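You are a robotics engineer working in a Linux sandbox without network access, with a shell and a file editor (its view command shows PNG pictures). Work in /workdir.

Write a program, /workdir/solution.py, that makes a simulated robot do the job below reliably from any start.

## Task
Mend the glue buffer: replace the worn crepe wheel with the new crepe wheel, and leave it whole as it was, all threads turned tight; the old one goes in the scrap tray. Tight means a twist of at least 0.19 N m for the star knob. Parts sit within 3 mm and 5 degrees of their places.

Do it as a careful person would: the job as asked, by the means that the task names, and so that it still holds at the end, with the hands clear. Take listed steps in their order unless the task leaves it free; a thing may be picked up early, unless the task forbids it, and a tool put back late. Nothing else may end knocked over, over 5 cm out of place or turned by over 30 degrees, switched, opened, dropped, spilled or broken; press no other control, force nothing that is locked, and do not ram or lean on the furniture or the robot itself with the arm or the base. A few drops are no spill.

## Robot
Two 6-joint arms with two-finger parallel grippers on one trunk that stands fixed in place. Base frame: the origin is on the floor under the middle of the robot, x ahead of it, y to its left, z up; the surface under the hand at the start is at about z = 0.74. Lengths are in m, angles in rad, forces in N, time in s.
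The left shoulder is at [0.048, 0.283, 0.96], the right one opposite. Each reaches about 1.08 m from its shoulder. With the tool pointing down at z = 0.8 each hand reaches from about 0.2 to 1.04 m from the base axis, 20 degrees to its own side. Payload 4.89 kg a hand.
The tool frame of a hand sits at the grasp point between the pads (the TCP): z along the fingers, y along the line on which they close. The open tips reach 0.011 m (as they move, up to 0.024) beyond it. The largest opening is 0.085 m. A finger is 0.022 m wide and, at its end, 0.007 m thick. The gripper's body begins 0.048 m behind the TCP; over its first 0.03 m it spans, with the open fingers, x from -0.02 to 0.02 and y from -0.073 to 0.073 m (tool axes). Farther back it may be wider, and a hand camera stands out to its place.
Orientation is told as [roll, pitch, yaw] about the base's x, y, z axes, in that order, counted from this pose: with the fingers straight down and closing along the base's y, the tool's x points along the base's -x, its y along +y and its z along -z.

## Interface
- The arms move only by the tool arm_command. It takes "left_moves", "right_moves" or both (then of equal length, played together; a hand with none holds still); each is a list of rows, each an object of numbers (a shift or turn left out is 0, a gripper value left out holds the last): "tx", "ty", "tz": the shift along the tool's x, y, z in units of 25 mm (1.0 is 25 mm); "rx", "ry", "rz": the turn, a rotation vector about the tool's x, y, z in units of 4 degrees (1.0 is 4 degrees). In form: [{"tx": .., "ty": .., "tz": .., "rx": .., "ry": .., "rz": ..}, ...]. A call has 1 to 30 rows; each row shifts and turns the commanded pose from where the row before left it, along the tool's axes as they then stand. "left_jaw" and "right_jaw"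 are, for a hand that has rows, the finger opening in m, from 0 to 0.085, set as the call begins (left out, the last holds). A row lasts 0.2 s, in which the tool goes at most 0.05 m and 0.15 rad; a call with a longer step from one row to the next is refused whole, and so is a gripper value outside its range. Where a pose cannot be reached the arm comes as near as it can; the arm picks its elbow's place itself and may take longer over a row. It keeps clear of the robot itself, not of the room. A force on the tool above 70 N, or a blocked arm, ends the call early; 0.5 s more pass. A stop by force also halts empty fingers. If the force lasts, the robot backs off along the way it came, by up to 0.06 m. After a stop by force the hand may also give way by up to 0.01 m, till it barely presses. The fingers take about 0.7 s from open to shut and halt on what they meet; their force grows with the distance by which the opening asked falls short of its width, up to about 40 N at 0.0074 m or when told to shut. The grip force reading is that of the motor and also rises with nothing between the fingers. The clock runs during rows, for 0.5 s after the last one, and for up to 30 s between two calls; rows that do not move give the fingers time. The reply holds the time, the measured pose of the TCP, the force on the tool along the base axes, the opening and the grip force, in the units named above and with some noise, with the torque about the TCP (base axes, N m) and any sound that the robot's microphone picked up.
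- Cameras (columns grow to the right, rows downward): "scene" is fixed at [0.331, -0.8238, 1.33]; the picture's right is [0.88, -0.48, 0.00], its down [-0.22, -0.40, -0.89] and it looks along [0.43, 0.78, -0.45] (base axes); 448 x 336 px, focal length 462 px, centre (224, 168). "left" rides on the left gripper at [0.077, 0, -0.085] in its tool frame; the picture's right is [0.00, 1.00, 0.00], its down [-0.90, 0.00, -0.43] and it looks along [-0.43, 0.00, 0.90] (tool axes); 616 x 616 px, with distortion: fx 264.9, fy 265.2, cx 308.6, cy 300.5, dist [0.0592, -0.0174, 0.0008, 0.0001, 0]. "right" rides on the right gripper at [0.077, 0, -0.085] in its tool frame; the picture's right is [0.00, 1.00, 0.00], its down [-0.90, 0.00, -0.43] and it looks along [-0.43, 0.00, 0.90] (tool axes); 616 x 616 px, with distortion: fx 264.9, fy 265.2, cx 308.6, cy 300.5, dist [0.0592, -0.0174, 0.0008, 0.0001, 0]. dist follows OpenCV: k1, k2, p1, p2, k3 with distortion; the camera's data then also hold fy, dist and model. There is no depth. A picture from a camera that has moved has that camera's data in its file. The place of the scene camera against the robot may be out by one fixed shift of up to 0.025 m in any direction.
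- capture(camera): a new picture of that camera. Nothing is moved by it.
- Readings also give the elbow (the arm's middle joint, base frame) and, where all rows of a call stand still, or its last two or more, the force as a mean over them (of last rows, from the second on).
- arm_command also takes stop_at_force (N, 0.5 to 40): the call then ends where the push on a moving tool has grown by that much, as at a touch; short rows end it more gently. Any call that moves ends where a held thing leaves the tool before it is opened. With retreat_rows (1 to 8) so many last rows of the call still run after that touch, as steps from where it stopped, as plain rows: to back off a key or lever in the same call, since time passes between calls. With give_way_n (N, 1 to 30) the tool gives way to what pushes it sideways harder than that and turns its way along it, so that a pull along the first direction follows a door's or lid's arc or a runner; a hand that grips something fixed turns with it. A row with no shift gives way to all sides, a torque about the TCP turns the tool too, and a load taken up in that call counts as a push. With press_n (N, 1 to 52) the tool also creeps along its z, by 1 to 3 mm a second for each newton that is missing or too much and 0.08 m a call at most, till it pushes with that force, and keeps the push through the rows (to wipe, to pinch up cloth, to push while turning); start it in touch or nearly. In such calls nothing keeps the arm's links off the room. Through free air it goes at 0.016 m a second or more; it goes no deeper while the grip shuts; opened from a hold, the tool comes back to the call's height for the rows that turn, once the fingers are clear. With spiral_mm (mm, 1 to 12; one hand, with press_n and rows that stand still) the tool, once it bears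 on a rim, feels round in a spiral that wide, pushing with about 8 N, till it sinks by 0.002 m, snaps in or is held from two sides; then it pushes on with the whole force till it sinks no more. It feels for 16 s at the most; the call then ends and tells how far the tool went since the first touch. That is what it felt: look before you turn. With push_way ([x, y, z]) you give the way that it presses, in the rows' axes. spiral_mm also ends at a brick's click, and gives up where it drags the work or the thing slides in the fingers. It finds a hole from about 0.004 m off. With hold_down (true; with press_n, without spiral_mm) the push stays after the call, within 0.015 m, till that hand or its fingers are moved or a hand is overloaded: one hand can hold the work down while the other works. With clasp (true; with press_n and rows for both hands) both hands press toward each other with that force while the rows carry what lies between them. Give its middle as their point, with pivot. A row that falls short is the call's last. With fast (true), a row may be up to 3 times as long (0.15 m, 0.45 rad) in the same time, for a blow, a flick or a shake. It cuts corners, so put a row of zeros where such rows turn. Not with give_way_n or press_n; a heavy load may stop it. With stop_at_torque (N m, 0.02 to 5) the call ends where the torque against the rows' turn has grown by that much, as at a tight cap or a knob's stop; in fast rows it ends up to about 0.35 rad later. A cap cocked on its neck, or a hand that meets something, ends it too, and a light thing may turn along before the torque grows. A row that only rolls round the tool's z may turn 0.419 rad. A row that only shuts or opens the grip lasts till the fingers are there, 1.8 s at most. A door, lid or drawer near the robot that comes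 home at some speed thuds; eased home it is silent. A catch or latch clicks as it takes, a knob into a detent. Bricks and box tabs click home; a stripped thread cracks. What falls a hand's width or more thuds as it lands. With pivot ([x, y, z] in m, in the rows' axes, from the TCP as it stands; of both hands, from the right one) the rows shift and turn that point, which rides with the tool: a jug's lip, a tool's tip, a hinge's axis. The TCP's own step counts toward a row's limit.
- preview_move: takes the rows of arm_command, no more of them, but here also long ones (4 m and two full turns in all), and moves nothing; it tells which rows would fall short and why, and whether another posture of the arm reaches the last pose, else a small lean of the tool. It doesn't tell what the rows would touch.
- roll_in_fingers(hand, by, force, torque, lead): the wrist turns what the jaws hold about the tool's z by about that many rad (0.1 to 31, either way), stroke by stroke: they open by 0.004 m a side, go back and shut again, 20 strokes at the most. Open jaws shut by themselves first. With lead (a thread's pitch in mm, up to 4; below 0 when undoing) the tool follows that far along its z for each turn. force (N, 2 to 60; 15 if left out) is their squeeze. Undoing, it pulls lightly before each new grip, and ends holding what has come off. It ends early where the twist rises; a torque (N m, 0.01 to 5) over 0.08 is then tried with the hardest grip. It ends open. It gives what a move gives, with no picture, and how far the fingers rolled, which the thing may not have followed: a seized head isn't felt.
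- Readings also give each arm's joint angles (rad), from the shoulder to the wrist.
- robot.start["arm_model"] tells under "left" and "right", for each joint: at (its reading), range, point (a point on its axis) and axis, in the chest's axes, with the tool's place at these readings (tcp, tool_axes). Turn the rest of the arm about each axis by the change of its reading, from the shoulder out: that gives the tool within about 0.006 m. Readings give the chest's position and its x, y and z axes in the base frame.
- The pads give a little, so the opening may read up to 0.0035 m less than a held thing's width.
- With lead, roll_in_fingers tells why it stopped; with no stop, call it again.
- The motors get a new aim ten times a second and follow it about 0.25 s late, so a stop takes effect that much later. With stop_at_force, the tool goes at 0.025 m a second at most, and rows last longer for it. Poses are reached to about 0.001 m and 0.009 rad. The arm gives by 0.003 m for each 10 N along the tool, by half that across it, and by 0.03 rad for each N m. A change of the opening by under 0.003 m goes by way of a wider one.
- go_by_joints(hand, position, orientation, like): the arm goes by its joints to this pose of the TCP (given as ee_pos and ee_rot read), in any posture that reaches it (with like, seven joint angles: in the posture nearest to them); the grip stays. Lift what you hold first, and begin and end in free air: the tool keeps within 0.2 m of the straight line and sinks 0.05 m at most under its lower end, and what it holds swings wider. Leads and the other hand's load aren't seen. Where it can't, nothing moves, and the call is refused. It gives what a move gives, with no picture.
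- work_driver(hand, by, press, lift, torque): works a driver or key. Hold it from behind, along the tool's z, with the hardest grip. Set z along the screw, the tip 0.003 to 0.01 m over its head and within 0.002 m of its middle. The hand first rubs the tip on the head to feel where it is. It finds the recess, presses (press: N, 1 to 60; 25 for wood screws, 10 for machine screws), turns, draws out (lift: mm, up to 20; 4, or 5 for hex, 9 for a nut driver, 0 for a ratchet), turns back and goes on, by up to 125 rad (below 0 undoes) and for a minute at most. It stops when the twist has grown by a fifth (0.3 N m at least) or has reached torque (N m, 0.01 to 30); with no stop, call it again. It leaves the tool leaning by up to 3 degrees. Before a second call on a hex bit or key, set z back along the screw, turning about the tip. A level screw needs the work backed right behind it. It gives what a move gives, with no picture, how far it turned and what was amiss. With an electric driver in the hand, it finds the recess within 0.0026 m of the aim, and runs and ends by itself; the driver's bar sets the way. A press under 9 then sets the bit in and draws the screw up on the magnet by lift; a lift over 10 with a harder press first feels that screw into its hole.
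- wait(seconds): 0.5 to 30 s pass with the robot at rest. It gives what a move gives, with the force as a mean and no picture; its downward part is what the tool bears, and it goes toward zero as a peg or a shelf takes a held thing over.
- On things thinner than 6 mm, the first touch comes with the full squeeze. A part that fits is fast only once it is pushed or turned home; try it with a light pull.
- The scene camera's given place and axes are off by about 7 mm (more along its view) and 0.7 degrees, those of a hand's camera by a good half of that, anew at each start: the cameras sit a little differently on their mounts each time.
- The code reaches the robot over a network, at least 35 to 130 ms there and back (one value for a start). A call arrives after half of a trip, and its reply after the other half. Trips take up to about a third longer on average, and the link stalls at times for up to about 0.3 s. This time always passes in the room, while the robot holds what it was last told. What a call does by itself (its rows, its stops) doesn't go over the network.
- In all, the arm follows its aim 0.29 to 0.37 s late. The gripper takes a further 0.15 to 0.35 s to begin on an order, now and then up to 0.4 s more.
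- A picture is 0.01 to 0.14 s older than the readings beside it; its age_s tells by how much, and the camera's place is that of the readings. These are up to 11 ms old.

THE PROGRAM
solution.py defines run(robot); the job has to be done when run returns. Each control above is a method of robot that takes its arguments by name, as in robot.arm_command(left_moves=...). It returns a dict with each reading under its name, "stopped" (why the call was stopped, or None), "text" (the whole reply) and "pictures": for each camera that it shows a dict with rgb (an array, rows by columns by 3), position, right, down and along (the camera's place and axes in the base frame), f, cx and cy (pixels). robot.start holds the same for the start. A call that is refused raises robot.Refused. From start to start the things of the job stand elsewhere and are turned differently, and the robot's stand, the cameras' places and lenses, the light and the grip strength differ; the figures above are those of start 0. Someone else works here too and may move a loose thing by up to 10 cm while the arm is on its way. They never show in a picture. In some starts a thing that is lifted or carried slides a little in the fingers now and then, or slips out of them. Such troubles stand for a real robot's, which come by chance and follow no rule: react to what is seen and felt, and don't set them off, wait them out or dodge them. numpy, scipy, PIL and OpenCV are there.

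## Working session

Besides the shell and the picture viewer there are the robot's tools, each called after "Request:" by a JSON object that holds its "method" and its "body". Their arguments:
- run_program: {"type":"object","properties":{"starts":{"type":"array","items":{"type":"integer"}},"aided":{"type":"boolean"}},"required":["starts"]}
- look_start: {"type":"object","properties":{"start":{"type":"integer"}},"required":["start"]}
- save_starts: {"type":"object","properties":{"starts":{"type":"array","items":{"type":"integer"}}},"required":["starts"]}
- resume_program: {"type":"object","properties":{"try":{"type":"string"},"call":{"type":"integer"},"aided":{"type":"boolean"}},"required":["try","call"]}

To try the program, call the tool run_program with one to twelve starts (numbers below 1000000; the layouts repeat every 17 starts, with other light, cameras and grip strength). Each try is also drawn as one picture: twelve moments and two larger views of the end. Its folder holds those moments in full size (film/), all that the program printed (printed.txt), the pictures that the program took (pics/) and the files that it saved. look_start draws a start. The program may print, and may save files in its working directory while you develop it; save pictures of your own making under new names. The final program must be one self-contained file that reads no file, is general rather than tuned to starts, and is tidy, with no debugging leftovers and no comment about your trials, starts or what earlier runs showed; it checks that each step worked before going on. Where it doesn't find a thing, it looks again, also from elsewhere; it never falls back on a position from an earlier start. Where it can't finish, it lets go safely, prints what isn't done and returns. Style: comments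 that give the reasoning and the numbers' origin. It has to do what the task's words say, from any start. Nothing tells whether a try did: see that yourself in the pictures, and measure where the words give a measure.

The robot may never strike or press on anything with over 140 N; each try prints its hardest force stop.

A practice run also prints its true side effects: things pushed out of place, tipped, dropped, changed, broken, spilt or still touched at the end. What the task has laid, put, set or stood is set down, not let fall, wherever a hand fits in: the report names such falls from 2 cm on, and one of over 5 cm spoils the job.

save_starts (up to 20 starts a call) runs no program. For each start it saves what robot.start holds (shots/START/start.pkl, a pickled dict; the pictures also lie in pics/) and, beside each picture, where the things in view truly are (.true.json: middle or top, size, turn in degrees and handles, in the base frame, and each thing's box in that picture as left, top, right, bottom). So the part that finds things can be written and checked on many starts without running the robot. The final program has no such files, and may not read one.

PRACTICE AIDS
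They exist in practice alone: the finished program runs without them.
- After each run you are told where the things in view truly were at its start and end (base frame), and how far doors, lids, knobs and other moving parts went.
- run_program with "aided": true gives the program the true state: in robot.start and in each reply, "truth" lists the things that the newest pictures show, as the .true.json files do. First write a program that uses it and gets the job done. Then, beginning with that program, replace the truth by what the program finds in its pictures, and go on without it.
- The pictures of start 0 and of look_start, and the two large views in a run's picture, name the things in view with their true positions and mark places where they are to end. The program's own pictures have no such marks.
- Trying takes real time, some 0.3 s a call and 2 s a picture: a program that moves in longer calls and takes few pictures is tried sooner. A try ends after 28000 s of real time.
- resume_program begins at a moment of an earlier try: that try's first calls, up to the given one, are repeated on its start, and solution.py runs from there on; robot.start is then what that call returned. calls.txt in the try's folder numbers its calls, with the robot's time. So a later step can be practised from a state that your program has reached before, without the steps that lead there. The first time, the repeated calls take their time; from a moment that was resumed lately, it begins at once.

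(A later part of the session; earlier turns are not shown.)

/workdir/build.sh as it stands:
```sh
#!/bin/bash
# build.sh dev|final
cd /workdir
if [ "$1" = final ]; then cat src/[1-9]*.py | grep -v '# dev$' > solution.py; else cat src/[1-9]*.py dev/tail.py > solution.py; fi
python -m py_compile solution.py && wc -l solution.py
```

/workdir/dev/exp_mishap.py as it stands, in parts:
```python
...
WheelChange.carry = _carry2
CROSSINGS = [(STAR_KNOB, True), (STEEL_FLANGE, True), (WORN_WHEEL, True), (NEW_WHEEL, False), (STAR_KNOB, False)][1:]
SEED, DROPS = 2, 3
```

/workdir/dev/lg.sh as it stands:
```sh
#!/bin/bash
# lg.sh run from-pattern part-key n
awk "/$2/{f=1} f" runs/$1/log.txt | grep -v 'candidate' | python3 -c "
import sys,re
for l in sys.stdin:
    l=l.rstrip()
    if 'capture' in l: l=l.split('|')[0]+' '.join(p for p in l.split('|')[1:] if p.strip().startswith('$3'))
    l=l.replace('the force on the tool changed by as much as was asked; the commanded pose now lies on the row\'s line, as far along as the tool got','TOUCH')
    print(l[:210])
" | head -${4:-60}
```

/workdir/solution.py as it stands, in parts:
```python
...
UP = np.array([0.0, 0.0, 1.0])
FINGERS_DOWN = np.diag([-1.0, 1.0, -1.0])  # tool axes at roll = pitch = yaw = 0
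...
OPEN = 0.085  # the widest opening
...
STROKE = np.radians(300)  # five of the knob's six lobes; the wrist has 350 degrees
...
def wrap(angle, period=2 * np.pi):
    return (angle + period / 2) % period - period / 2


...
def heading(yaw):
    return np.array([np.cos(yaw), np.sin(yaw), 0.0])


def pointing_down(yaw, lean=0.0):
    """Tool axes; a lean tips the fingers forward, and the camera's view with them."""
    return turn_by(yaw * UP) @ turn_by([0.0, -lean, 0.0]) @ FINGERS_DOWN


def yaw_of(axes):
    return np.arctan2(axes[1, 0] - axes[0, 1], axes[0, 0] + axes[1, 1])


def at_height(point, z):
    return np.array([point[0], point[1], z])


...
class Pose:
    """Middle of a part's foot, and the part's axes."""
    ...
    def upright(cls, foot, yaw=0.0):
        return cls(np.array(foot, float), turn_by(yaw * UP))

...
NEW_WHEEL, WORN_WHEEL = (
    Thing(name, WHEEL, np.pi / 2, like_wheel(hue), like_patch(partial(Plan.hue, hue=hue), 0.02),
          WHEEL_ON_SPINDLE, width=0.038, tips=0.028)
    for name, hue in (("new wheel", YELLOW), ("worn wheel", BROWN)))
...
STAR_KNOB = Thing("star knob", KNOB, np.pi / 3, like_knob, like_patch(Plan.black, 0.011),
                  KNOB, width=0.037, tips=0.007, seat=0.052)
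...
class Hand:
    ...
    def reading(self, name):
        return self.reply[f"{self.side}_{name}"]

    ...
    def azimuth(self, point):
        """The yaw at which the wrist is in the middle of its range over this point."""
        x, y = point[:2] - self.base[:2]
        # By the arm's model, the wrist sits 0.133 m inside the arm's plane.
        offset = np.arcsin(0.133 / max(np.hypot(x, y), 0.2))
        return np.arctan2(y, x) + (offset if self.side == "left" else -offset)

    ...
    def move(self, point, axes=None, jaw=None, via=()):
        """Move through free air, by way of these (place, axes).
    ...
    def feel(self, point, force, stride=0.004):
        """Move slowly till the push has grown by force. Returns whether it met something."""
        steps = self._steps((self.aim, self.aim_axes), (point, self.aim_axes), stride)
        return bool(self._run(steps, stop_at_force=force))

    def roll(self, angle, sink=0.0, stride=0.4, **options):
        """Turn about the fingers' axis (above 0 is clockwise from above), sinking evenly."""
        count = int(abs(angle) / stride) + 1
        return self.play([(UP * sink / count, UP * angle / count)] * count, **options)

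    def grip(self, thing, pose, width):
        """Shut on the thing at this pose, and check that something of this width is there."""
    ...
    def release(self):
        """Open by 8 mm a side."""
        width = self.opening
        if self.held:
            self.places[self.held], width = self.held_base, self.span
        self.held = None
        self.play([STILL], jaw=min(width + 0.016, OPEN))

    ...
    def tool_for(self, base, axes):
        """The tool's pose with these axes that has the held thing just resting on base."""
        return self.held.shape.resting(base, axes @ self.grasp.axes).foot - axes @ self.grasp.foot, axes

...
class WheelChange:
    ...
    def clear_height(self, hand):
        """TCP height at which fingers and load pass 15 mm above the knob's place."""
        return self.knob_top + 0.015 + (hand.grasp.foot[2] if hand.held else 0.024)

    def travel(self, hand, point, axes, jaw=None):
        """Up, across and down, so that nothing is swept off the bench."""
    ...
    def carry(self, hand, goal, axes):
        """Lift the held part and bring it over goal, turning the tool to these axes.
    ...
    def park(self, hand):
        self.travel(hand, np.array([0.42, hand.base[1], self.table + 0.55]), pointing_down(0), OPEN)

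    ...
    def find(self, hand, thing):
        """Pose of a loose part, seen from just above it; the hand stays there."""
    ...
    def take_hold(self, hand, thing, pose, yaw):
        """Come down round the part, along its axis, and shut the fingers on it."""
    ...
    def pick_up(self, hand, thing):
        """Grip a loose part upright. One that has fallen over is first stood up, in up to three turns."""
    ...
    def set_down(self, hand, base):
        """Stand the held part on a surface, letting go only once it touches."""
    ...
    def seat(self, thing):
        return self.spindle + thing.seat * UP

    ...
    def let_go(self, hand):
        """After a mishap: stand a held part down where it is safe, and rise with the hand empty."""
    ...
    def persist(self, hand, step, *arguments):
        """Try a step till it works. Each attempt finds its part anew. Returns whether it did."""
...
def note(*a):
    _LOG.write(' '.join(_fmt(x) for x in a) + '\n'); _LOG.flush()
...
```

```bash
cd /workdir && grep -n -B16 'missed' runs/024_start24/log.txt | grep -v candidate | cut -c1-250 | head -30; cat > dev/exp_edge.py <<'EOF'

# ======== practice only: lay the new wheel on its edge / face, then pick it up again ========
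def _work(self):
    hand, thing = self.right, NEW_WHEEL
    self.persist(hand, self.find_spindle)
    def put(base, axes):
        self.carry(hand, base, pointing_down(yaw_of(axes @ FINGERS_DOWN)))
        hand.move(*hand.tool_for(base + 0.03 * UP, axes))
        hand.feel(hand.aim - 0.035 * UP, 3, stride=0.003)
        hand.release(); hand.move(hand.aim - 0.04 * hand.aim_axes[:, 2]); hand.move(hand.aim + 0.08 * UP)
    def topple(face):
        spot = np.array([0.52, -0.28, self.table])
        pose = self.find(hand, thing)
        yaw = hand.azimuth(spot) + 1.5
        axes = pointing_down(yaw, -0.6)
        tcp = pose.foot + 0.013 * UP
        self.travel(hand, tcp + 0.06 * UP, axes, OPEN)
        hand.feel(tcp + 0.006 * UP, 8); hand.grip(thing, pose, 0.0838)
        put(spot, pointing_down(yaw, 0.85))
        note('TOPPLED')
        if face:
            pose = self.find(hand, thing)
            yaw = hand.azimuth(spot) + 1.5
            yaw += wrap(np.arctan2(pose.axes[1, 2], pose.axes[0, 2]) - yaw, np.pi)
            s = 1 if pose.axes[:, 2] @ heading(yaw) < 0 else -1
            axes = pointing_down(yaw, -0.5 * s)
            tcp = pose.foot + 0.013 * pose.axes[:, 2]
            self.travel(hand, tcp + 0.07 * UP, axes, OPEN)
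            hand.feel(tcp, 8); hand.grip(thing, pose, 0.0838)
            put(spot, pointing_down(yaw, 0.8 * s))
            note('FACE DOWN')
    def right():
        spot = np.array([0.52, -0.28, self.table])
        self.pick_up(hand, thing)
        self.set_down(hand, spot)
        print('righted'); note('RIGHTED')
    for face in (False, True, False):
        print('topple', face)
        try: topple(face)
        except Trouble as t: print('topple failed', t); self.let_go(hand)
        print('pick up')
        self.persist(hand, right)
    self.park(hand)
WheelChange.work = _work
EOF
./build.sh dev && cat dev/exp_edge.py >> solution.py && python -m py_compile solution.py
```

```text
46-  #24 capture | new [0.738, -0.228, 0.76] y-85.0 t0 | steel [0.75, -0.05, 0.886] y-90.0 t0 | star [0.75, -0.05, 0.904] y-90.0 t0 | worn [0.75, -0.05, 0.86] y-90.0 t0 | scrap [0.785, 0.353, 0.744] y-103.0 t
47-  #25 t46.9 r n14 {'jaw': 0.085} [0.738 -0.227 0.957] e [-0.5  0.8  1.4] [0.000 0.002 0.091] F [-0.11  0.25  0.24] T -0.020 w 85.100  
48-  #26 capture | new [0.738, -0.228, 0.76] y-85.0 t0 | steel [0.75, -0.05, 0.886] y-90.0 t0 | star [0.75, -0.05, 0.904] y-90.0 t0 | worn [0.75, -0.05, 0.86] y-90.0 t0 | scrap [0.785, 0.353, 0.744] y-103.0 t
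52-    fit new wheel [ 0.7376 -0.2282  0.7398] 0.000 5.855 0.971
53-  #27 t50.6 r n10 {'jaw': 0.085} [0.737 -0.229 0.852] e [-0.5 -0.4  1.7] [0.000 0.000 1.131] F [ 0.29  0.06 -0.11] T -0.020 w 85.100  
54-  #28 capture | new [0.738, -0.228, 0.76] y-85.0 t0 | steel [0.75, -0.05, 0.886] y-90.0 t0 | star [0.75, -0.05, 0.904] y-90.0 t0 | worn [0.75, -0.05, 0.86] y-90.0 t0 | scrap [0.785, 0.353, 0.744] y-103.0 t
58-    fit new wheel [ 0.7376 -0.228   0.7398] 0.000 5.588 0.962
59-  #29 t52.8 r n4 {'jaw': 0.058} [0.737 -0.227 0.810] e [-0.5  1.5  0.5] [0.000 0.000 1.129] F [ 0.37  0.2  -0.09] T -0.010 w 57.800  
60-  #30 t54.5 r n5 {'force': 8} [0.739 -0.229 0.791] e [ 1.  -1.1  0.1] [0.000 0.000 1.129] F [ 0.3 -1.2 -1.5] T -0.040 w 57.800  
61-  #31 t56.3 r n1 {'jaw': 0} [0.739 -0.229 0.791] e [ 1.  -1.1  0. ] [0.000 0.000 1.129] F [ 0.14 -0.17 -0.07] T -0.020 w 0.200  
62:TROUBLE the fingers missed the new wheel
1345 solution.py
```

Request:
{"method": "run_program", "body": {"starts": [18,24,20], "aided": true}}

```text
start 18: the program ran to its end; ended at 587 s after 254 calls; force stops 0; side effects: none; picture: runs/025_start18/film.png
truly, at the start (base frame, m): new crepe wheel middle [0.666, -0.344, 0.76], turned 88.0 degrees; steel flange middle [0.65, -0.1, 0.886], turned -90.0 degrees; star knob middle [0.65, -0.1, 0.904], turned -90.0 degrees; worn crepe wheel middle [0.65, -0.1, 0.86], turned -90.0 degrees; scrap tray top [0.63, 0.201, 0.744], turned -53.0 degrees; scrap tray middle [0.63, 0.201, 0.757], turned -53.0 degrees
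truly, at the end (base frame, m): new crepe wheel middle [0.519, -0.28, 0.76], turned -151.0 degrees; steel flange middle [0.65, -0.1, 0.886], turned -90.0 degrees; star knob middle [0.65, -0.1, 0.904], turned -90.0 degrees; worn crepe wheel middle [0.65, -0.1, 0.86], turned -90.0 degrees; scrap tray top [0.63, 0.201, 0.744], turned -53.0 degrees
topple False
pick up
Attempt 1: the new wheel slipped out of the fingers.
Attempt 2: the fingers missed the new wheel.
righted
topple True
pick up
Attempt 1: the new wheel slipped out of the fingers.
righted
topple False
pick up
righted

start 24: the program ran to its end; ended at 459 s after 197 calls; force stops 0; side effects: none; picture: runs/025_start24/film.png
truly, at the start (base frame, m): new crepe wheel middle [0.738, -0.228, 0.76], turned -85.0 degrees; steel flange middle [0.75, -0.05, 0.886], turned -90.0 degrees; star knob middle [0.75, -0.05, 0.904], turned -90.0 degrees; worn crepe wheel middle [0.75, -0.05, 0.86], turned -90.0 degrees; scrap tray top [0.785, 0.353, 0.744], turned -103.0 degrees
truly, at the end (base frame, m): new crepe wheel middle [0.519, -0.28, 0.76], turned -121.0 degrees; steel flange middle [0.75, -0.05, 0.886], turned -90.0 degrees; star knob middle [0.75, -0.05, 0.904], turned -90.0 degrees; worn crepe wheel middle [0.75, -0.05, 0.86], turned -90.0 degrees; scrap tray top [0.785, 0.353, 0.744], turned -103.0 degrees
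topple False
topple failed the fingers missed the new wheel
pick up
righted
topple True
pick up
righted
topple False
pick up
righted

start 20: the program ran to its end; ended at 514 s after 225 calls; force stops 0; side effects: none; picture: runs/025_start20/film.png
truly, at the start (base frame, m): new crepe wheel middle [0.811, -0.264, 0.76], turned 118.0 degrees; steel flange middle [0.75, -0.05, 0.886], turned -90.0 degrees; star knob middle [0.75, -0.05, 0.904], turned -90.0 degrees; worn crepe wheel middle [0.75, -0.05, 0.86], turned -90.0 degrees; scrap tray top [0.72, 0.293, 0.744], turned -58.0 degrees
truly, at the end (base frame, m): new crepe wheel middle [0.52, -0.28, 0.76], turned 37.0 degrees; steel flange middle [0.75, -0.05, 0.886], turned -90.0 degrees; star knob middle [0.75, -0.05, 0.904], turned -90.0 degrees; worn crepe wheel middle [0.75, -0.05, 0.86], turned -90.0 degrees; scrap tray top [0.72, 0.293, 0.744], turned -58.0 degrees
topple False
pick up
righted
topple True
pick up
righted
topple False
pick up
righted
```

```bash
cd /workdir && for s in 18 20 24; do echo == $s; grep -E 'TOPPLED|FACE|RIGHTED|TROUBLE|fallen|set down|in hand' runs/025_start$s/log.txt | cut -c1-170; done; dev/lg.sh 025_start18 'TOPPLED' new 700 | grep -v '    fit' | grep -B12 -A6 'TROUBLE' | cut -c1-200
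```

```text
== 18
TOPPLED
    fallen new wheel [ 0.5237 -0.2647  0.7818] 89.860 0.958
TROUBLE the new wheel slipped out of the fingers
TROUBLE the fingers missed the new wheel
in hand new wheel [[-0.0599  0.126   0.2094] [ -0.062   -0.4756 -90.1759] [ 0.5219 -0.2803  0.796 ]]
set down new wheel True [-0.154   0.6213 -0.3377] 0.173
RIGHTED
TOPPLED
    fallen new wheel [ 0.52   -0.2656  0.7811] 90.052 0.856
FACE DOWN
    fallen new wheel [ 0.5194 -0.2861  0.7804] 179.824 0.974
in hand new wheel [[-0.6246 -0.0525  0.2886] [1.5899 0.3093 2.9802] [ 0.4003 -0.2572  0.8381]]
set down new wheel True [-0.0711  0.1849  0.0951] 96.603
    fallen new wheel [ 0.4086 -0.2739  0.7818] 90.239 0.839
TROUBLE the new wheel slipped out of the fingers
    fallen new wheel [ 0.4637 -0.2718  0.7811] 89.824 0.942
in hand new wheel [[ 0.0239 -0.086   0.4975] [ 2.343  -0.1041  0.1265] [ 0.3445 -0.1807  0.8377]]
set down new wheel True [-0.2367 -0.8943 -0.7148] 35.070
in hand new wheel [[-0.3391 -0.2667  0.4338] [ 0.244  -0.1682  0.0769] [ 0.519  -0.2777  0.7956]]
set down new wheel True [-0.4793 -0.6277 -0.3801] 0.197
RIGHTED
TOPPLED
    fallen new wheel [ 0.5222 -0.2656  0.7821] 90.093 0.886
in hand new wheel [[-0.1663 -0.0519  0.2192] [61.5529  0.0574  0.2254] [ 0.4159 -0.2581  0.8366]]
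set down new wheel True [-0.6565  0.1274 -0.3056] 34.844
in hand new wheel [[-0.1125 -0.1387  0.2488] [  0.008   -0.1878 -89.9747] [ 0.5204 -0.2819  0.7957]]
set down new wheel True [-1.0003 -0.2502 -0.4539] 0.415
RIGHTED
== 20
TOPPLED
    fallen new wheel [ 0.5176 -0.2663  0.7802] 90.226 0.923
in hand new wheel [[ 0.1274  0.0285 -0.3752] [52.7835  0.0591  0.0122] [ 0.5612 -0.1836  0.8371]]
set down new wheel True [-0.2209  0.4826 -0.3873] 34.671
in hand new wheel [[-0.0152 -0.107   0.0423] [-0.1259 -0.4371  0.0575] [ 0.5195 -0.2802  0.7962]]
set down new wheel True [1.0481 0.6947 0.0234] 0.322
RIGHTED
TOPPLED
    fallen new wheel [ 0.5227 -0.2654  0.782 ] 89.963 0.899
FACE DOWN
    fallen new wheel [ 0.5186 -0.2882  0.7802] 179.613 0.991
in hand new wheel [[-0.8606 -0.0393  0.8752] [0.3795 0.1667 0.2786] [ 0.5689 -0.1674  0.8378]]
set down new wheel True [ 0.277   0.8795 -0.6044] 96.580
    fallen new wheel [ 0.5841 -0.1757  0.7818] 90.204 0.876
in hand new wheel [[-0.01    0.0238  0.9945] [-0.8243 -0.0819 -0.2796] [ 0.5177 -0.2721  0.8435]]
set down new wheel True [ 0.812  -0.9695 -0.402 ] 58.148
in hand new wheel [[-0.2554  0.0465  0.1599] [  0.3921  -0.5124 -89.9183] [ 0.5205 -0.2797  0.7956]]
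set down new wheel True [-0.9673  0.5471  0.0115] 0.310
RIGHTED
TOPPLED
    fallen new wheel [ 0.5182 -0.2658  0.7804] 90.059 0.899
in hand new wheel [[-0.2451  0.0495  0.0734] [76.122  -0.0452 -0.1685] [ 0.5638 -0.1854  0.8375]]
set down new wheel True [-0.4524 -0.0745 -0.0222] 34.848
in hand new wheel [[-0.1448  0.0457  0.0823] [ -0.2224  -0.5341 -89.8903] [ 0.5198 -0.2807  0.7938]]
set down new wheel True [ 0.234  -0.3926 -0.1121] 0.311
RIGHTED
== 24
in hand new wheel [[-0.0715 -0.0144  2.7639] [  0.3528  -0.1261 -93.0899] [ 0.523  -0.2807  0.792 ]]
set down new wheel True [-0.1885 -0.3757 -0.2965] 0.182
RIGHTED
TOPPLED
    fallen new wheel [ 0.5233 -0.2663  0.7814] 89.870 0.840
FACE DOWN
    fallen new wheel [ 0.5182 -0.2864  0.7812] 178.495 0.974
in hand new wheel [[-0.09    0.2726  0.7308] [42.609   0.2588 77.7708] [ 0.5699 -0.1644  0.839 ]]
set down new wheel True [-2.7093  0.6082  0.1031] 96.810
    fallen new wheel [ 0.5626 -0.1857  0.7827] 90.495 0.787
in hand new wheel [[-0.0714  0.3561  0.8847] [54.7671 -0.1967 23.1735] [ 0.4967 -0.2895  0.8411]]
set down new wheel True [-0.6937 -1.2957 -0.9765] 58.224
in hand new wheel [[0.5283 0.0969 0.0395] [ 0.0879 -0.5132  0.2632] [ 0.5204 -0.2783  0.7952]]
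set down new wheel True [-0.1674 -1.0407  0.2546] 0.140
RIGHTED
TOPPLED
    fallen new wheel [ 0.5155 -0.2656  0.7822] 89.975 0.913
in hand new wheel [[-0.0707  0.2759  0.7653] [ 5.6299 -0.1616 -0.152 ] [ 0.5672 -0.1883  0.8363]]
set down new wheel True [-0.4065 -0.2223 -0.2921] 35.107
in hand new wheel [[-0.016   0.0574 -0.1673] [-0.0281 -0.542  -0.5604] [ 0.5186 -0.2799  0.7939]]
set down new wheel True [-1.3742 -0.8029  0.4664] 0.272
RIGHTED
  #44 t95.5 r n5  [0.523 -0.284 0.954] e [ 0.2  0.2 -1.6] [-0.003 0.002 0.005] F [-0.53  0.07  0.5 ] T 0.010 w 85.100
  #45 t97.3 r n6 {'jaw': 0.085} [0.440 -0.260 1.069] e [-0.1  0.5 -1.2] [0.001 0.002 -0.004] F [-0.8   0.03  0.66] T 0.020 w 85.100
  #46 capture  new [0.523, -0.284, 0.782] y-2.0 t90 
free spot [ 0.3999 -0.2502  0.7404] 0.090
  #47 t100.8 r n13 {'jaw': 0.085} [0.524 -0.277 0.955] e [ 0.4  0.4 -0.3] [0.000 -0.002 1.527] F [ 0.18  0.06 -0.37] T -0.020 w 85.100
  #48 t105.0 r n9 {'force': 8} [0.524 -0.278 0.869] e [0.5 0.1 0. ] [0.000 -0.002 1.527] F [-0.2 -0.2  0.4] T 0.010 w 85.100
  #49 t106.2 r n3 {'jaw': 0.085} [0.524 -0.277 0.866] e [0.7 0.2 0.1] [0.000 -0.002 1.527] F [ 0.13 -0.04  0.11] T -0.010 w 85.100
  #50 t109.5 r n13 {'force': 8} [0.522 -0.277 0.816] e [-1.1  0.9  0.5] [0.000 -0.002 1.527] F [-0.3  0.2  0.3] T 0.010 w 85.100
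  #51 t111.8 r n8 {'force': 8} [0.524 -0.277 0.787] e [0.4 0.7 1.6] [-0.002 0.000 1.527] F [1.2 0.6 1.4] T -0.010 w 85.100
  #52 t113.9 r n1 {'jaw': 0} [0.524 -0.277 0.788] e [0.4 0.9 2.1] [-0.006 0.000 1.527] F [ 1.55 -1.    2.27] T -0.040 w 82.700
  #53 t118.2 r n19  [0.408 -0.254 0.844] e [ 1.  -0.1  1. ] [0.002 -0.004 -0.410] F [-0.82 -0.13  0.27] T 0.010 w 11.200 the held thing left the tool; the commanded pose is now the measured one
  #54 t120.1 r n1 {'jaw': 0.085} [0.408 -0.254 0.844] e [0. 0. 0.] [0.002 -0.004 -0.410] F [-0.04 -0.23  0.15] T -0.010 w 85.100
TROUBLE the new wheel slipped out of the fingers
  #55 t121.0 r n1 {'jaw': 0.085} [0.408 -0.254 0.844] e [0. 0. 0.] [0.002 -0.004 -0.410] F [ 0.15  0.03 -0.15] T 0.010 w 85.100
  #56 t122.6 r n5  [0.407 -0.254 0.953] e [-0.7 -0.2 -2.3] [0.002 -0.004 -0.410] F [-0.74  0.05  0.5 ] T -0.010 w 85.100
  #57 t125.3 r n10 {'jaw': 0.085} [0.405 -0.300 0.958] e [0.1 0.3 1.3] [0.002 0.000 -1.487] F [0.32 0.07 0.14] T 0.000 w 85.100
  #58 capture  new [0.526, -0.246, 0.76] y35.0 t0 
  #59 t128.9 r n14 {'jaw': 0.085} [0.402 -0.249 0.956] e [ 0.6  0.8 -0.3] [-0.004 0.002 0.099] F [-0.11  0.18 -0.23] T -0.030 w 85.100
  #60 capture  new [0.526, -0.246, 0.76] y35.0 t0 
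  #61 t133.0 r n12 {'jaw': 0.085} [0.527 -0.248 0.955] e [ 0.8 -0.9 -0.5] [0.001 -0.003 1.393] F [0.42 0.17 0.11] T -0.020 w 85.100
  #62 t137.7 r n11 {'force': 8} [0.526 -0.246 0.853] e [-0.   0.9 -0.8] [0.003 -0.003 1.393] F [ 0.2 -0.7 -0.1] T -0.010 w 85.100
  #63 t139.0 r n3 {'jaw': 0.085} [0.526 -0.246 0.850] e [ 0.1  0.9 -0.8] [0.001 -0.003 1.393] F [-0.03 -0.18 -0.06] T -0.030 w 85.100
  #64 capture  new [0.526, -0.246, 0.76] y35.0 t0 
  #65 t140.6 r n3 {'jaw': 0.058} [0.527 -0.246 0.811] e [1.  0.2 0.4] [0.001 -0.003 1.393] F [ 0.55  0.08 -0.58] T 0.010 w 58.400
  #66 t142.2 r n5 {'force': 8} [0.527 -0.246 0.792] e [0.8 0.3 0.3] [0.001 -0.003 1.393] F [ 0.5 -0.9 -0.4] T 0.000 w 58.400
  #67 t144.1 r n1 {'jaw': 0} [0.527 -0.246 0.792] e [0.8 0.3 0.4] [0.000 -0.002 1.393] F [0.12 0.08 0.3 ] T -0.030 w 0.000
TROUBLE the fingers missed the new wheel
  #68 t145.4 r n1 {'jaw': 0.016} [0.527 -0.246 0.792] e [0.8 0.3 0.4] [0.000 -0.002 1.393] F [-0.3  -0.19 -0.06] T -0.020 w 16.100
  #69 t147.5 r n7  [0.524 -0.247 0.955] e [-1.6 -0.3 -0.1] [0.000 -0.002 1.391] F [-0.27 -0.13  0.48] T -0.020 w 16.100
  #70 t152.7 r n23 {'jaw': 0.085} [0.529 -0.296 0.956] e [ 0.2  0.2 -0.8] [0.005 -0.002 -1.510] F [-0.23 -0.03  0.21] T 0.020 w 85.300
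  #71 capture  new [0.53, -0.344, 0.76] y29.0 t0 
  #72 t156.3 r n14 {'jaw': 0.085} [0.527 -0.247 0.955] e [ 1.1 -0.9 -1.1] [0.000 -0.005 0.087] F [0.02 0.08 0.27] T 0.000 w 85.300
  #73 capture  new [0.53, -0.344, 0.76] y29.0 t0 
--
  #149 t346.6 r n5  [0.390 -0.266 0.954] e [-0.6  0.4 -1.2] [-0.002 -0.004 0.061] F [-0.46 -0.01  0.57] T -0.020 w 85.300
  #150 t348.4 r n6 {'jaw': 0.085} [0.439 -0.260 1.070] e [-1.4  0.3 -0.4] [-0.002 -0.002 -0.002] F [-0.33 -0.12  0.58] T 0.000 w 85.300
  #151 capture  new [0.39, -0.266, 0.782] y-112.0 t90 
free spot [ 0.5279 -0.3142  0.7404] 0.091
  #152 t350.4 r n6 {'jaw': 0.085} [0.396 -0.268 0.956] e [-0.5  1.4  1. ] [-0.005 -0.004 -0.391] F [ 0.34 -0.13 -0.65] T 0.020 w 85.300
  #153 t354.6 r n9 {'force': 8} [0.396 -0.268 0.870] e [-0.3  1.   1. ] [-0.005 -0.004 -0.391] F [ 0.5 -0.7  0.6] T -0.010 w 85.300
  #154 t355.8 r n3 {'jaw': 0.085} [0.395 -0.269 0.867] e [-1.1  0.1  0.9] [-0.005 -0.004 -0.391] F [ 0.07  0.05 -0.09] T 0.000 w 85.300
  #155 t359.1 r n13 {'force': 8} [0.396 -0.269 0.815] e [-0.2  0.3 -0.6] [-0.005 -0.004 -0.391] F [0.4 0.  0.5] T -0.010 w 85.300
  #156 t361.4 r n8 {'force': 8} [0.396 -0.269 0.787] e [-0.5 -0.2  0.9] [-0.004 -0.004 -0.391] F [-0.2  0.6  1.4] T 0.000 w 85.300
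  #157 t363.3 r n1 {'jaw': 0} [0.396 -0.269 0.787] e [-0.4 -0.2  1.2] [-0.004 -0.002 -0.391] F [0.02 0.4  0.13] T -0.010 w 82.500
  #158 t365.9 r n9  [0.533 -0.316 0.842] e [-1.2  0.4 -0.2] [-0.002 -0.004 -0.321] F [ 1.22 -0.18 -0.02] T 0.000 w 0.100 the held thing left the tool; the commanded pose is now the measured one
  #159 t367.6 r n1 {'jaw': 0.085} [0.533 -0.316 0.842] e [-0.1  0.1  0. ] [-0.002 -0.004 -0.321] F [ 0.08  0.14 -0.23] T 0.000 w 84.900
TROUBLE the new wheel slipped out of the fingers
  #160 t368.5 r n1 {'jaw': 0.085} [0.533 -0.316 0.842] e [-0.1  0.1  0. ] [-0.002 -0.004 -0.321] F [ 0.12 -0.12 -0.25] T -0.030 w 84.900
  #161 t370.1 r n5  [0.533 -0.317 0.957] e [ 0.  -0.6  1.2] [-0.002 -0.004 -0.321] F [-0.62  0.34  0.47] T 0.010 w 84.900
  #162 t373.2 r n12 {'jaw': 0.085} [0.522 -0.364 0.956] e [-0.4 -0.2 -0.7] [0.002 0.002 -1.658] F [-0.07 -0.26  0.1 ] T -0.010 w 84.900
  #163 capture  new [0.445, -0.265, 0.782] y-111.0 t90 
  #164 t376.8 r n14 {'jaw': 0.085} [0.527 -0.313 0.956] e [ 0.1  0.4 -0.8] [-0.002 0.002 -0.054] F [ 0.2   0.03 -0.01] T -0.020 w 84.900
  #165 capture  new [0.445, -0.265, 0.782] y-111.0 t90 
```

```bash
cd /workdir && ./build.sh dev
```

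```text
1345 solution.py
```

Request:
{"method": "run_program", "body": {"starts": [33,34,35,36,37,38,39,40,41,42,43,44]}}

```text
start 33: the program ran to its end; ended at 608 s after 296 calls; force stops 0; side effects: none; picture: runs/026_start33/film.png
truly, at the start (base frame, m): new crepe wheel middle [0.544, -0.156, 0.76], turned -148.0 degrees; steel flange middle [0.7, 0.0, 0.886], turned -90.0 degrees; star knob middle [0.7, 0.0, 0.904], turned -90.0 degrees; worn crepe wheel middle [0.7, 0.0, 0.86], turned -90.0 degrees; scrap tray top [0.603, 0.274, 0.744], turned -123.0 degrees; felt wheel middle [0.73, -0.37, 0.76], turned -80.0 degrees; leaflet middle [0.928, -0.252, 0.873], turned -95.0 degrees; scrap tray middle [0.603, 0.274, 0.757], turned -123.0 degrees
truly, at the end (base frame, m): new crepe wheel middle [0.7, 0.0, 0.86], turned -180.0 degrees; steel flange middle [0.699, 0.0, 0.886], turned -89.0 degrees; star knob middle [0.7, 0.0, 0.904], turned 29.0 degrees; worn crepe wheel middle [0.604, 0.275, 0.764], turned 23.0 degrees; scrap tray top [0.604, 0.274, 0.744], turned -123.0 degrees
Attempt 1: the worn wheel slipped out of the fingers.
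The wheel is changed.

start 34: the program ran to its end; ended at 550 s after 272 calls; force stops 0; side effects: none; picture: runs/026_start34/film.png
truly, at the start (base frame, m): new crepe wheel middle [0.657, -0.291, 0.76], turned -157.0 degrees; steel flange middle [0.7, -0.05, 0.886], turned -90.0 degrees; star knob middle [0.7, -0.05, 0.904], turned -90.0 degrees; worn crepe wheel middle [0.7, -0.05, 0.86], turned -90.0 degrees; scrap tray top [0.73, 0.222, 0.744], turned -53.0 degrees; scrap tray middle [0.73, 0.222, 0.757], turned -53.0 degrees
truly, at the end (base frame, m): new crepe wheel middle [0.7, -0.05, 0.86], turned 180.0 degrees; steel flange middle [0.699, -0.05, 0.886], turned -92.0 degrees; star knob middle [0.7, -0.05, 0.904], turned 2.0 degrees; worn crepe wheel middle [0.73, 0.221, 0.764], turned -28.0 degrees; scrap tray top [0.731, 0.222, 0.744], turned -53.0 degrees
The wheel is changed.

start 35: the program ran to its end; ended at 560 s after 268 calls; force stops 0; side effects: none; picture: runs/026_start35/film.png
truly, at the start (base frame, m): new crepe wheel middle [0.666, -0.344, 0.76], turned 88.0 degrees; steel flange middle [0.65, -0.1, 0.886], turned -90.0 degrees; star knob middle [0.65, -0.1, 0.904], turned -90.0 degrees; worn crepe wheel middle [0.65, -0.1, 0.86], turned -90.0 degrees; scrap tray top [0.63, 0.201, 0.744], turned -53.0 degrees; leaflet middle [0.89, -0.383, 0.873], turned -90.0 degrees; felt wheel middle [0.68, -0.47, 0.76], turned -80.0 degrees
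truly, at the end (base frame, m): new crepe wheel middle [0.65, -0.1, 0.86], turned 89.0 degrees; steel flange middle [0.649, -0.1, 0.886], turned -95.0 degrees; star knob middle [0.65, -0.1, 0.904], turned -1.0 degrees; worn crepe wheel middle [0.632, 0.2, 0.764], turned -49.0 degrees; scrap tray top [0.63, 0.201, 0.744], turned -53.0 degrees
The wheel is changed.

start 36: the program ran to its end; ended at 554 s after 275 calls; force stops 0; side effects: none; picture: runs/026_start36/film.png
truly, at the start (base frame, m): new crepe wheel middle [0.69, -0.248, 0.76], turned 147.0 degrees; steel flange middle [0.8, 0.0, 0.886], turned -90.0 degrees; star knob middle [0.8, 0.0, 0.904], turned -90.0 degrees; worn crepe wheel middle [0.8, 0.0, 0.86], turned -90.0 degrees; scrap tray top [0.855, 0.259, 0.744], turned -123.0 degrees; felt wheel middle [0.83, -0.37, 0.76], turned -80.0 degrees
truly, at the end (base frame, m): new crepe wheel middle [0.8, -0.001, 0.86], turned -180.0 degrees; steel flange middle [0.8, 0.0, 0.886], turned -92.0 degrees; star knob middle [0.8, 0.0, 0.904], turned -12.0 degrees; worn crepe wheel middle [0.855, 0.259, 0.764], turned -62.0 degrees; scrap tray top [0.855, 0.259, 0.744], turned -123.0 degrees
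The wheel is changed.

start 37: the program ran to its end; ended at 549 s after 267 calls; force stops 0; side effects: none; picture: runs/026_start37/film.png
truly, at the start (base frame, m): new crepe wheel middle [0.811, -0.264, 0.76], turned 118.0 degrees; steel flange middle [0.75, -0.05, 0.886], turned -90.0 degrees; star knob middle [0.75, -0.05, 0.904], turned -90.0 degrees; worn crepe wheel middle [0.75, -0.05, 0.86], turned -90.0 degrees; scrap tray top [0.72, 0.293, 0.744], turned -58.0 degrees; scrap tray middle [0.72, 0.293, 0.757], turned -58.0 degrees
truly, at the end (base frame, m): new crepe wheel middle [0.75, -0.051, 0.86], turned -180.0 degrees; steel flange middle [0.75, -0.05, 0.886], turned -94.0 degrees; star knob middle [0.75, -0.05, 0.904], turned 3.0 degrees; worn crepe wheel middle [0.72, 0.293, 0.764], turned -46.0 degrees; scrap tray top [0.72, 0.293, 0.744], turned -58.0 degrees
The wheel is changed.

start 38: the program ran to its end; ended at 605 s after 285 calls; force stops 0; side effects: none; picture: runs/026_start38/film.png
truly, at the start (base frame, m): new crepe wheel middle [0.807, -0.306, 0.76], turned -174.0 degrees; steel flange middle [0.85, -0.1, 0.886], turned -90.0 degrees; star knob middle [0.85, -0.1, 0.904], turned -90.0 degrees; worn crepe wheel middle [0.85, -0.1, 0.86], turned -90.0 degrees; scrap tray top [0.849, 0.214, 0.744], turned -106.0 degrees
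truly, at the end (base frame, m): new crepe wheel middle [0.85, -0.1, 0.86], turned -180.0 degrees; steel flange middle [0.849, -0.101, 0.886], turned -90.0 degrees; star knob middle [0.85, -0.1, 0.904], turned -2.0 degrees; worn crepe wheel middle [0.85, 0.214, 0.764], turned -45.0 degrees; scrap tray top [0.849, 0.214, 0.744], turned -106.0 degrees
Attempt 1: the worn wheel slipped out of the fingers.
The wheel is changed.

start 39: the program ran to its end; ended at 552 s after 268 calls; force stops 0; side effects: none; picture: runs/026_start39/film.png
truly, at the start (base frame, m): new crepe wheel middle [0.677, -0.198, 0.76], turned -59.0 degrees; steel flange middle [0.8, 0.0, 0.886], turned -90.0 degrees; star knob middle [0.8, 0.0, 0.904], turned -90.0 degrees; worn crepe wheel middle [0.8, 0.0, 0.86], turned -90.0 degrees; scrap tray top [0.779, 0.392, 0.744], turned -83.0 degrees
truly, at the end (base frame, m): new crepe wheel middle [0.8, 0.0, 0.86], turned -91.0 degrees; steel flange middle [0.801, 0.0, 0.886], turned -92.0 degrees; star knob middle [0.8, 0.0, 0.904], turned 2.0 degrees; worn crepe wheel middle [0.78, 0.392, 0.764], turned -52.0 degrees; scrap tray top [0.779, 0.392, 0.744], turned -83.0 degrees
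The wheel is changed.

start 40: the program ran to its end; ended at 640 s after 301 calls; force stops 0; side effects: none; picture: runs/026_start40/film.png
truly, at the start (base frame, m): new crepe wheel middle [0.504, -0.08, 0.76], turned -32.0 degrees; steel flange middle [0.75, 0.0, 0.886], turned -90.0 degrees; star knob middle [0.75, 0.0, 0.904], turned -90.0 degrees; worn crepe wheel middle [0.75, 0.0, 0.86], turned -90.0 degrees; scrap tray top [0.652, 0.323, 0.744], turned -59.0 degrees; scrap tray middle [0.652, 0.323, 0.757], turned -59.0 degrees
truly, at the end (base frame, m): new crepe wheel middle [0.75, 0.0, 0.86], turned 0.0 degrees; steel flange middle [0.75, 0.001, 0.886], turned -91.0 degrees; star knob middle [0.75, 0.0, 0.904], turned 13.0 degrees; worn crepe wheel middle [0.653, 0.324, 0.764], turned -54.0 degrees; scrap tray top [0.652, 0.323, 0.744], turned -59.0 degrees
Attempt 1: the new wheel slipped out of the fingers.
Attempt 1: the star knob slipped out of the fingers.
The wheel is changed.

start 41: the program ran to its end; ended at 537 s after 267 calls; force stops 0; side effects: none; picture: runs/026_start41/film.png
truly, at the start (base frame, m): new crepe wheel middle [0.738, -0.228, 0.76], turned -85.0 degrees; steel flange middle [0.75, -0.05, 0.886], turned -90.0 degrees; star knob middle [0.75, -0.05, 0.904], turned -90.0 degrees; worn crepe wheel middle [0.75, -0.05, 0.86], turned -90.0 degrees; scrap tray top [0.785, 0.353, 0.744], turned -103.0 degrees; scrap tray middle [0.785, 0.353, 0.757], turned -103.0 degrees
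truly, at the end (base frame, m): new crepe wheel middle [0.75, -0.05, 0.86], turned -90.0 degrees; steel flange middle [0.75, -0.049, 0.886], turned -94.0 degrees; star knob middle [0.75, -0.05, 0.904], turned 2.0 degrees; worn crepe wheel middle [0.786, 0.352, 0.764], turned -48.0 degrees; scrap tray top [0.785, 0.353, 0.744], turned -103.0 degrees
The wheel is changed.

start 42: the program ran to its end; ended at 566 s after 267 calls; force stops 0; side effects: none; picture: runs/026_start42/film.png
truly, at the start (base frame, m): new crepe wheel middle [0.793, -0.207, 0.76], turned 41.0 degrees; steel flange middle [0.8, 0.0, 0.886], turned -90.0 degrees; star knob middle [0.8, 0.0, 0.904], turned -90.0 degrees; worn crepe wheel middle [0.8, 0.0, 0.86], turned -90.0 degrees; scrap tray top [0.895, 0.286, 0.744], turned -75.0 degrees
truly, at the end (base frame, m): new crepe wheel middle [0.8, -0.001, 0.86], turned 0.0 degrees; steel flange middle [0.8, -0.001, 0.886], turned -92.0 degrees; star knob middle [0.8, 0.0, 0.904], turned 4.0 degrees; worn crepe wheel middle [0.896, 0.285, 0.764], turned -60.0 degrees; scrap tray top [0.895, 0.285, 0.744], turned -75.0 degrees
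The wheel is changed.

start 43: the program ran to its end; ended at 630 s after 302 calls; force stops 0; side effects: none; picture: runs/026_start43/film.png
truly, at the start (base frame, m): new crepe wheel middle [0.59, -0.425, 0.76], turned -89.0 degrees; steel flange middle [0.75, -0.15, 0.886], turned -90.0 degrees; star knob middle [0.75, -0.15, 0.904], turned -90.0 degrees; worn crepe wheel middle [0.75, -0.15, 0.86], turned -90.0 degrees; scrap tray top [0.805, 0.189, 0.744], turned -115.0 degrees
truly, at the end (base frame, m): new crepe wheel middle [0.75, -0.15, 0.86], turned -91.0 degrees; steel flange middle [0.749, -0.15, 0.886], turned -129.0 degrees; star knob middle [0.75, -0.15, 0.904], turned -2.0 degrees; worn crepe wheel middle [0.806, 0.189, 0.764], turned -46.0 degrees; scrap tray top [0.805, 0.189, 0.744], turned -115.0 degrees
Attempt 1: the flange slipped out of the fingers.
Attempt 1: the flange slipped out of the fingers.
The wheel is changed.

start 44: the program ran to its end; ended at 571 s after 285 calls; force stops 0; side effects: none; picture: runs/026_start44/film.png
truly, at the start (base frame, m): new crepe wheel middle [0.821, -0.236, 0.76], turned -59.0 degrees; steel flange middle [0.8, 0.0, 0.886], turned -90.0 degrees; star knob middle [0.8, 0.0, 0.904], turned -90.0 degrees; worn crepe wheel middle [0.8, 0.0, 0.86], turned -90.0 degrees; scrap tray top [0.775, 0.29, 0.744], turned -125.0 degrees
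truly, at the end (base frame, m): new crepe wheel middle [0.8, -0.001, 0.86], turned -1.0 degrees; steel flange middle [0.799, -0.001, 0.886], turned -92.0 degrees; star knob middle [0.8, 0.0, 0.904], turned 4.0 degrees; worn crepe wheel middle [0.775, 0.29, 0.764], turned -45.0 degrees; scrap tray top [0.775, 0.29, 0.744], turned -125.0 degrees
Attempt 1: the worn wheel slipped out of the fingers.
The wheel is changed.
```

```bash
cd /workdir && cat > dev/exp_tight.py <<'EOF'

# ======== practice only: measure the twist that breaks the knob loose, before and after ========
def _work(self):
    hand = self.right
    self.persist(hand, self.find_spindle)
    def measure(tag):
        self.take_hold(hand, STAR_KNOB, Pose.upright(self.seat(STAR_KNOB)), hand.azimuth(self.spindle) - STROKE / 2)
        T = []
        for _ in range(30):
            hand.roll(-0.012); T.append(hand.reading('torque')[2])
        print(tag, 'peak of 3-mean', round(-min(np.convolve(T, np.ones(3) / 3, 'valid')), 3), T)
        hand.release(); hand.move(at_height(hand.aim, self.clear_height(hand)))
    measure('as found')
    self.persist(hand, self.take_off, STAR_KNOB)
    self.persist(hand, self.screw_on_knob)
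    self.robot_wait()
    measure('after')
    self.park(hand)
WheelChange.robot_wait = lambda self: self.right.robot.wait(seconds=30)
WheelChange.work = _work
EOF
./build.sh dev && cat dev/exp_tight.py >> solution.py && python -m py_compile solution.py
```

```text
1345 solution.py
```

Request:
{"method": "run_program", "body": {"starts": [33,35,38,43], "aided": true}}

```text
start 33: the program ran to its end; ended at 502 s after 255 calls; force stops 0; side effects: none; picture: runs/027_start33/film.png
truly, at the start (base frame, m): new crepe wheel middle [0.544, -0.156, 0.76], turned -148.0 degrees; steel flange middle [0.7, 0.0, 0.886], turned -90.0 degrees; star knob middle [0.7, 0.0, 0.904], turned -90.0 degrees; worn crepe wheel middle [0.7, 0.0, 0.86], turned -90.0 degrees; scrap tray top [0.603, 0.274, 0.744], turned -123.0 degrees; felt wheel middle [0.73, -0.37, 0.76], turned -80.0 degrees; leaflet middle [0.928, -0.252, 0.873], turned -95.0 degrees; scrap tray middle [0.603, 0.274, 0.757], turned -123.0 degrees
truly, at the end (base frame, m): new crepe wheel middle [0.544, -0.156, 0.76], turned -148.0 degrees; steel flange middle [0.7, 0.0, 0.886], turned -90.0 degrees; star knob middle [0.7, 0.0, 0.904], turned 29.0 degrees; worn crepe wheel middle [0.7, 0.0, 0.86], turned -90.0 degrees; scrap tray top [0.603, 0.274, 0.744], turned -123.0 degrees
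as found peak of 3-mean 0.36 [-0.21, -0.29, -0.25, -0.26, -0.2, -0.21, -0.17, -0.17, -0.14, -0.14, -0.1, -0.06, -0.07, 0.02, 0.04, 0.03, 0.06, -0.04, -0.25, -0.33, -0.39, -0.34, -0.32, -0.35, -0.35, -0.38, -0.34, -0.34, -0.35, -0.33]
Attempt 1: the star knob slipped out of the fingers.
Attempt 2: the star knob slipped out of the fingers.
after peak of 3-mean 0.36 [-0.24, -0.36, -0.34, -0.35, -0.35, -0.35, -0.38, -0.33, -0.34, -0.37, -0.33, -0.36, -0.35, -0.34, -0.31, -0.28, -0.26, -0.25, -0.29, -0.26, -0.24, -0.23, -0.22, -0.25, -0.18, -0.23, -0.23, -0.18, -0.19, -0.15]

start 35: the program ran to its end; ended at 441 s after 222 calls; force stops 0; side effects: none; picture: runs/027_start35/film.png
truly, at the start (base frame, m): new crepe wheel middle [0.666, -0.344, 0.76], turned 88.0 degrees; steel flange middle [0.65, -0.1, 0.886], turned -90.0 degrees; star knob middle [0.65, -0.1, 0.904], turned -90.0 degrees; worn crepe wheel middle [0.65, -0.1, 0.86], turned -90.0 degrees; scrap tray top [0.63, 0.201, 0.744], turned -53.0 degrees; leaflet middle [0.89, -0.383, 0.873], turned -90.0 degrees; felt wheel middle [0.68, -0.47, 0.76], turned -80.0 degrees
truly, at the end (base frame, m): new crepe wheel middle [0.666, -0.344, 0.76], turned 88.0 degrees; steel flange middle [0.65, -0.1, 0.886], turned -90.0 degrees; star knob middle [0.65, -0.1, 0.904], turned 46.0 degrees; worn crepe wheel middle [0.65, -0.1, 0.86], turned -90.0 degrees; scrap tray top [0.63, 0.201, 0.744], turned -53.0 degrees
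as found peak of 3-mean 0.367 [-0.22, -0.37, -0.35, -0.31, -0.33, -0.36, -0.36, -0.37, -0.37, -0.31, -0.29, -0.32, -0.31, -0.31, -0.31, -0.27, -0.29, -0.24, -0.29, -0.27, -0.26, -0.24, -0.21, -0.24, -0.27, -0.17, -0.17, -0.21, -0.18, -0.18]
after peak of 3-mean 0.333 [-0.07, -0.03, -0.32, -0.34, -0.34, -0.32, -0.26, -0.3, -0.29, -0.26, -0.25, -0.26, -0.27, -0.25, -0.23, -0.22, -0.23, -0.21, -0.17, -0.21, -0.18, -0.2, -0.17, -0.16, -0.16, -0.11, -0.14, -0.1, -0.1, -0.07]

start 38: the program ran to its end; ended at 451 s after 229 calls; force stops 0; side effects: none; picture: runs/027_start38/film.png
truly, at the start (base frame, m): new crepe wheel middle [0.807, -0.306, 0.76], turned -174.0 degrees; steel flange middle [0.85, -0.1, 0.886], turned -90.0 degrees; star knob middle [0.85, -0.1, 0.904], turned -90.0 degrees; worn crepe wheel middle [0.85, -0.1, 0.86], turned -90.0 degrees; scrap tray top [0.849, 0.214, 0.744], turned -106.0 degrees
truly, at the end (base frame, m): new crepe wheel middle [0.807, -0.306, 0.76], turned -174.0 degrees; steel flange middle [0.85, -0.1, 0.886], turned -90.0 degrees; star knob middle [0.85, -0.1, 0.904], turned 41.0 degrees; worn crepe wheel middle [0.85, -0.1, 0.86], turned -90.0 degrees; scrap tray top [0.849, 0.214, 0.744], turned -106.0 degrees
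as found peak of 3-mean 0.373 [-0.16, -0.35, -0.37, -0.39, -0.36, -0.29, -0.31, -0.33, -0.31, -0.34, -0.33, -0.35, -0.3, -0.3, -0.32, -0.29, -0.27, -0.26, -0.26, -0.24, -0.25, -0.21, -0.2, -0.18, -0.22, -0.22, -0.19, -0.18, -0.16, -0.1]
after peak of 3-mean 0.313 [0.01, 0.0, -0.08, -0.04, -0.31, -0.33, -0.28, -0.33, -0.28, -0.29, -0.32, -0.27, -0.2, -0.27, -0.25, -0.26, -0.23, -0.17, -0.23, -0.19, -0.24, -0.17, -0.21, -0.15, -0.16, -0.18, -0.19, -0.15, -0.17, -0.16]

start 43: the program ran to its end; ended at 456 s after 235 calls; force stops 0; side effects: none; picture: runs/027_start43/film.png
truly, at the start (base frame, m): new crepe wheel middle [0.59, -0.425, 0.76], turned -89.0 degrees; steel flange middle [0.75, -0.15, 0.886], turned -90.0 degrees; star knob middle [0.75, -0.15, 0.904], turned -90.0 degrees; worn crepe wheel middle [0.75, -0.15, 0.86], turned -90.0 degrees; scrap tray top [0.805, 0.189, 0.744], turned -115.0 degrees
truly, at the end (base frame, m): new crepe wheel middle [0.59, -0.425, 0.76], turned -89.0 degrees; steel flange middle [0.75, -0.15, 0.886], turned -90.0 degrees; star knob middle [0.75, -0.15, 0.904], turned 38.0 degrees; worn crepe wheel middle [0.75, -0.15, 0.86], turned -90.0 degrees; scrap tray top [0.805, 0.189, 0.744], turned -115.0 degrees
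as found peak of 3-mean 0.363 [-0.23, -0.33, -0.36, -0.35, -0.34, -0.34, -0.34, -0.36, -0.39, -0.33, -0.32, -0.34, -0.3, -0.32, -0.26, -0.29, -0.26, -0.25, -0.26, -0.22, -0.22, -0.23, -0.2, -0.21, -0.25, -0.2, -0.2, -0.17, -0.15, -0.14]
after peak of 3-mean 0.373 [-0.3, -0.36, -0.38, -0.36, -0.38, -0.37, -0.34, -0.33, -0.36, -0.27, -0.3, -0.28, -0.29, -0.28, -0.23, -0.26, -0.26, -0.25, -0.23, -0.22, -0.22, -0.18, -0.17, -0.16, -0.23, -0.16, -0.17, -0.13, -0.13, -0.12]
```

View /workdir/runs/026_start43/film.png

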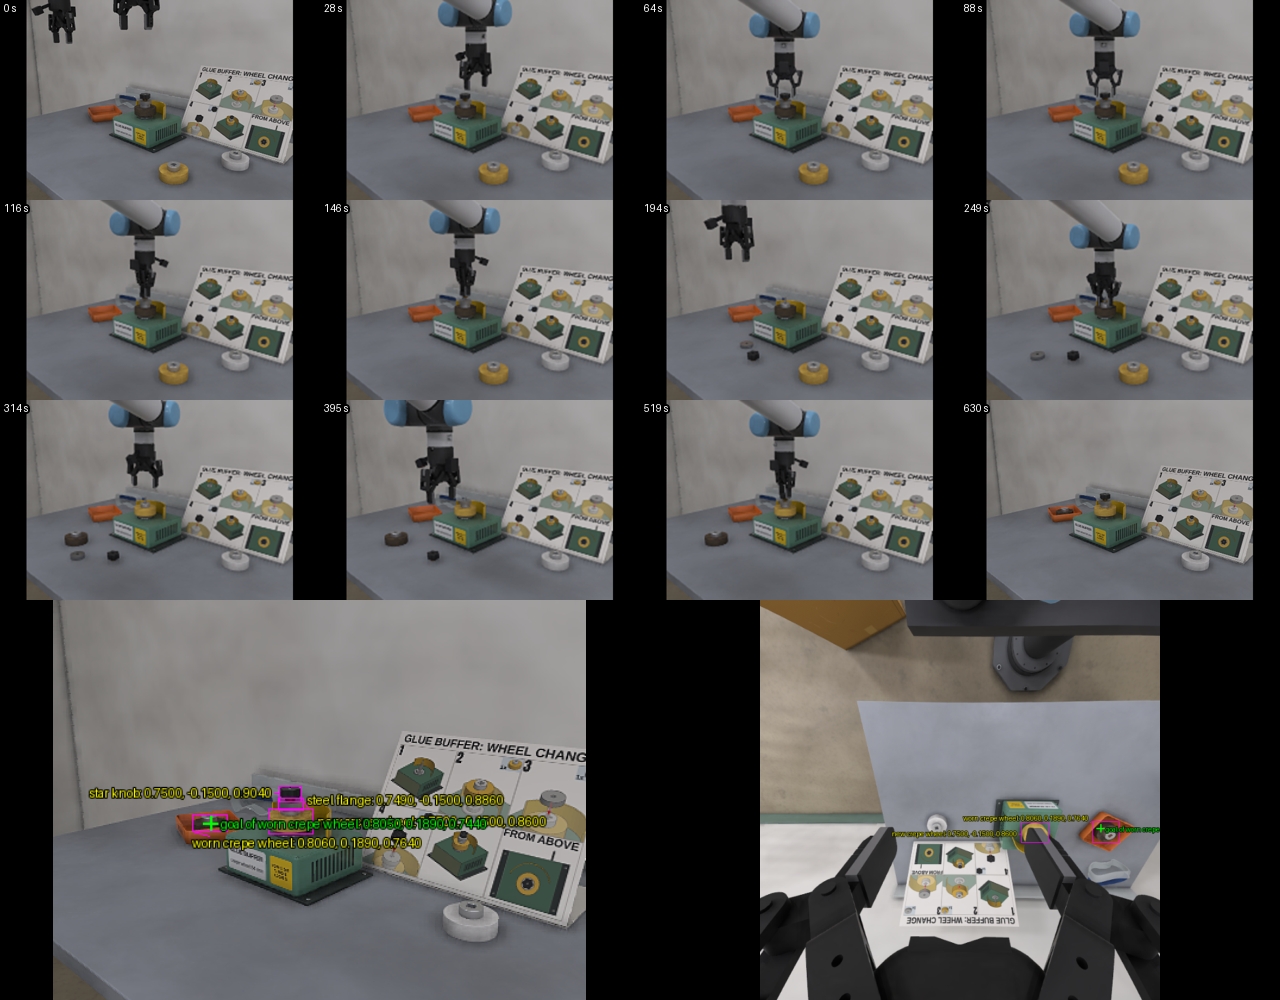

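```bash
cd /workdir && sed -i 's/^SEED, DROPS = .*/SEED, DROPS = 3, 2/; s/(STAR_KNOB, False)\]\[1:\]/(STEEL_FLANGE, False), (STAR_KNOB, False)]/' dev/exp_mishap.py && tail -2 dev/exp_mishap.py && ./build.sh dev && cat dev/exp_mishap.py >> solution.py && python -m py_compile solution.py
```

```text
CROSSINGS = [(STAR_KNOB, True), (STEEL_FLANGE, True), (WORN_WHEEL, True), (NEW_WHEEL, False), (STEEL_FLANGE, False), (STAR_KNOB, False)]
SEED, DROPS = 3, 2
1345 solution.py
```

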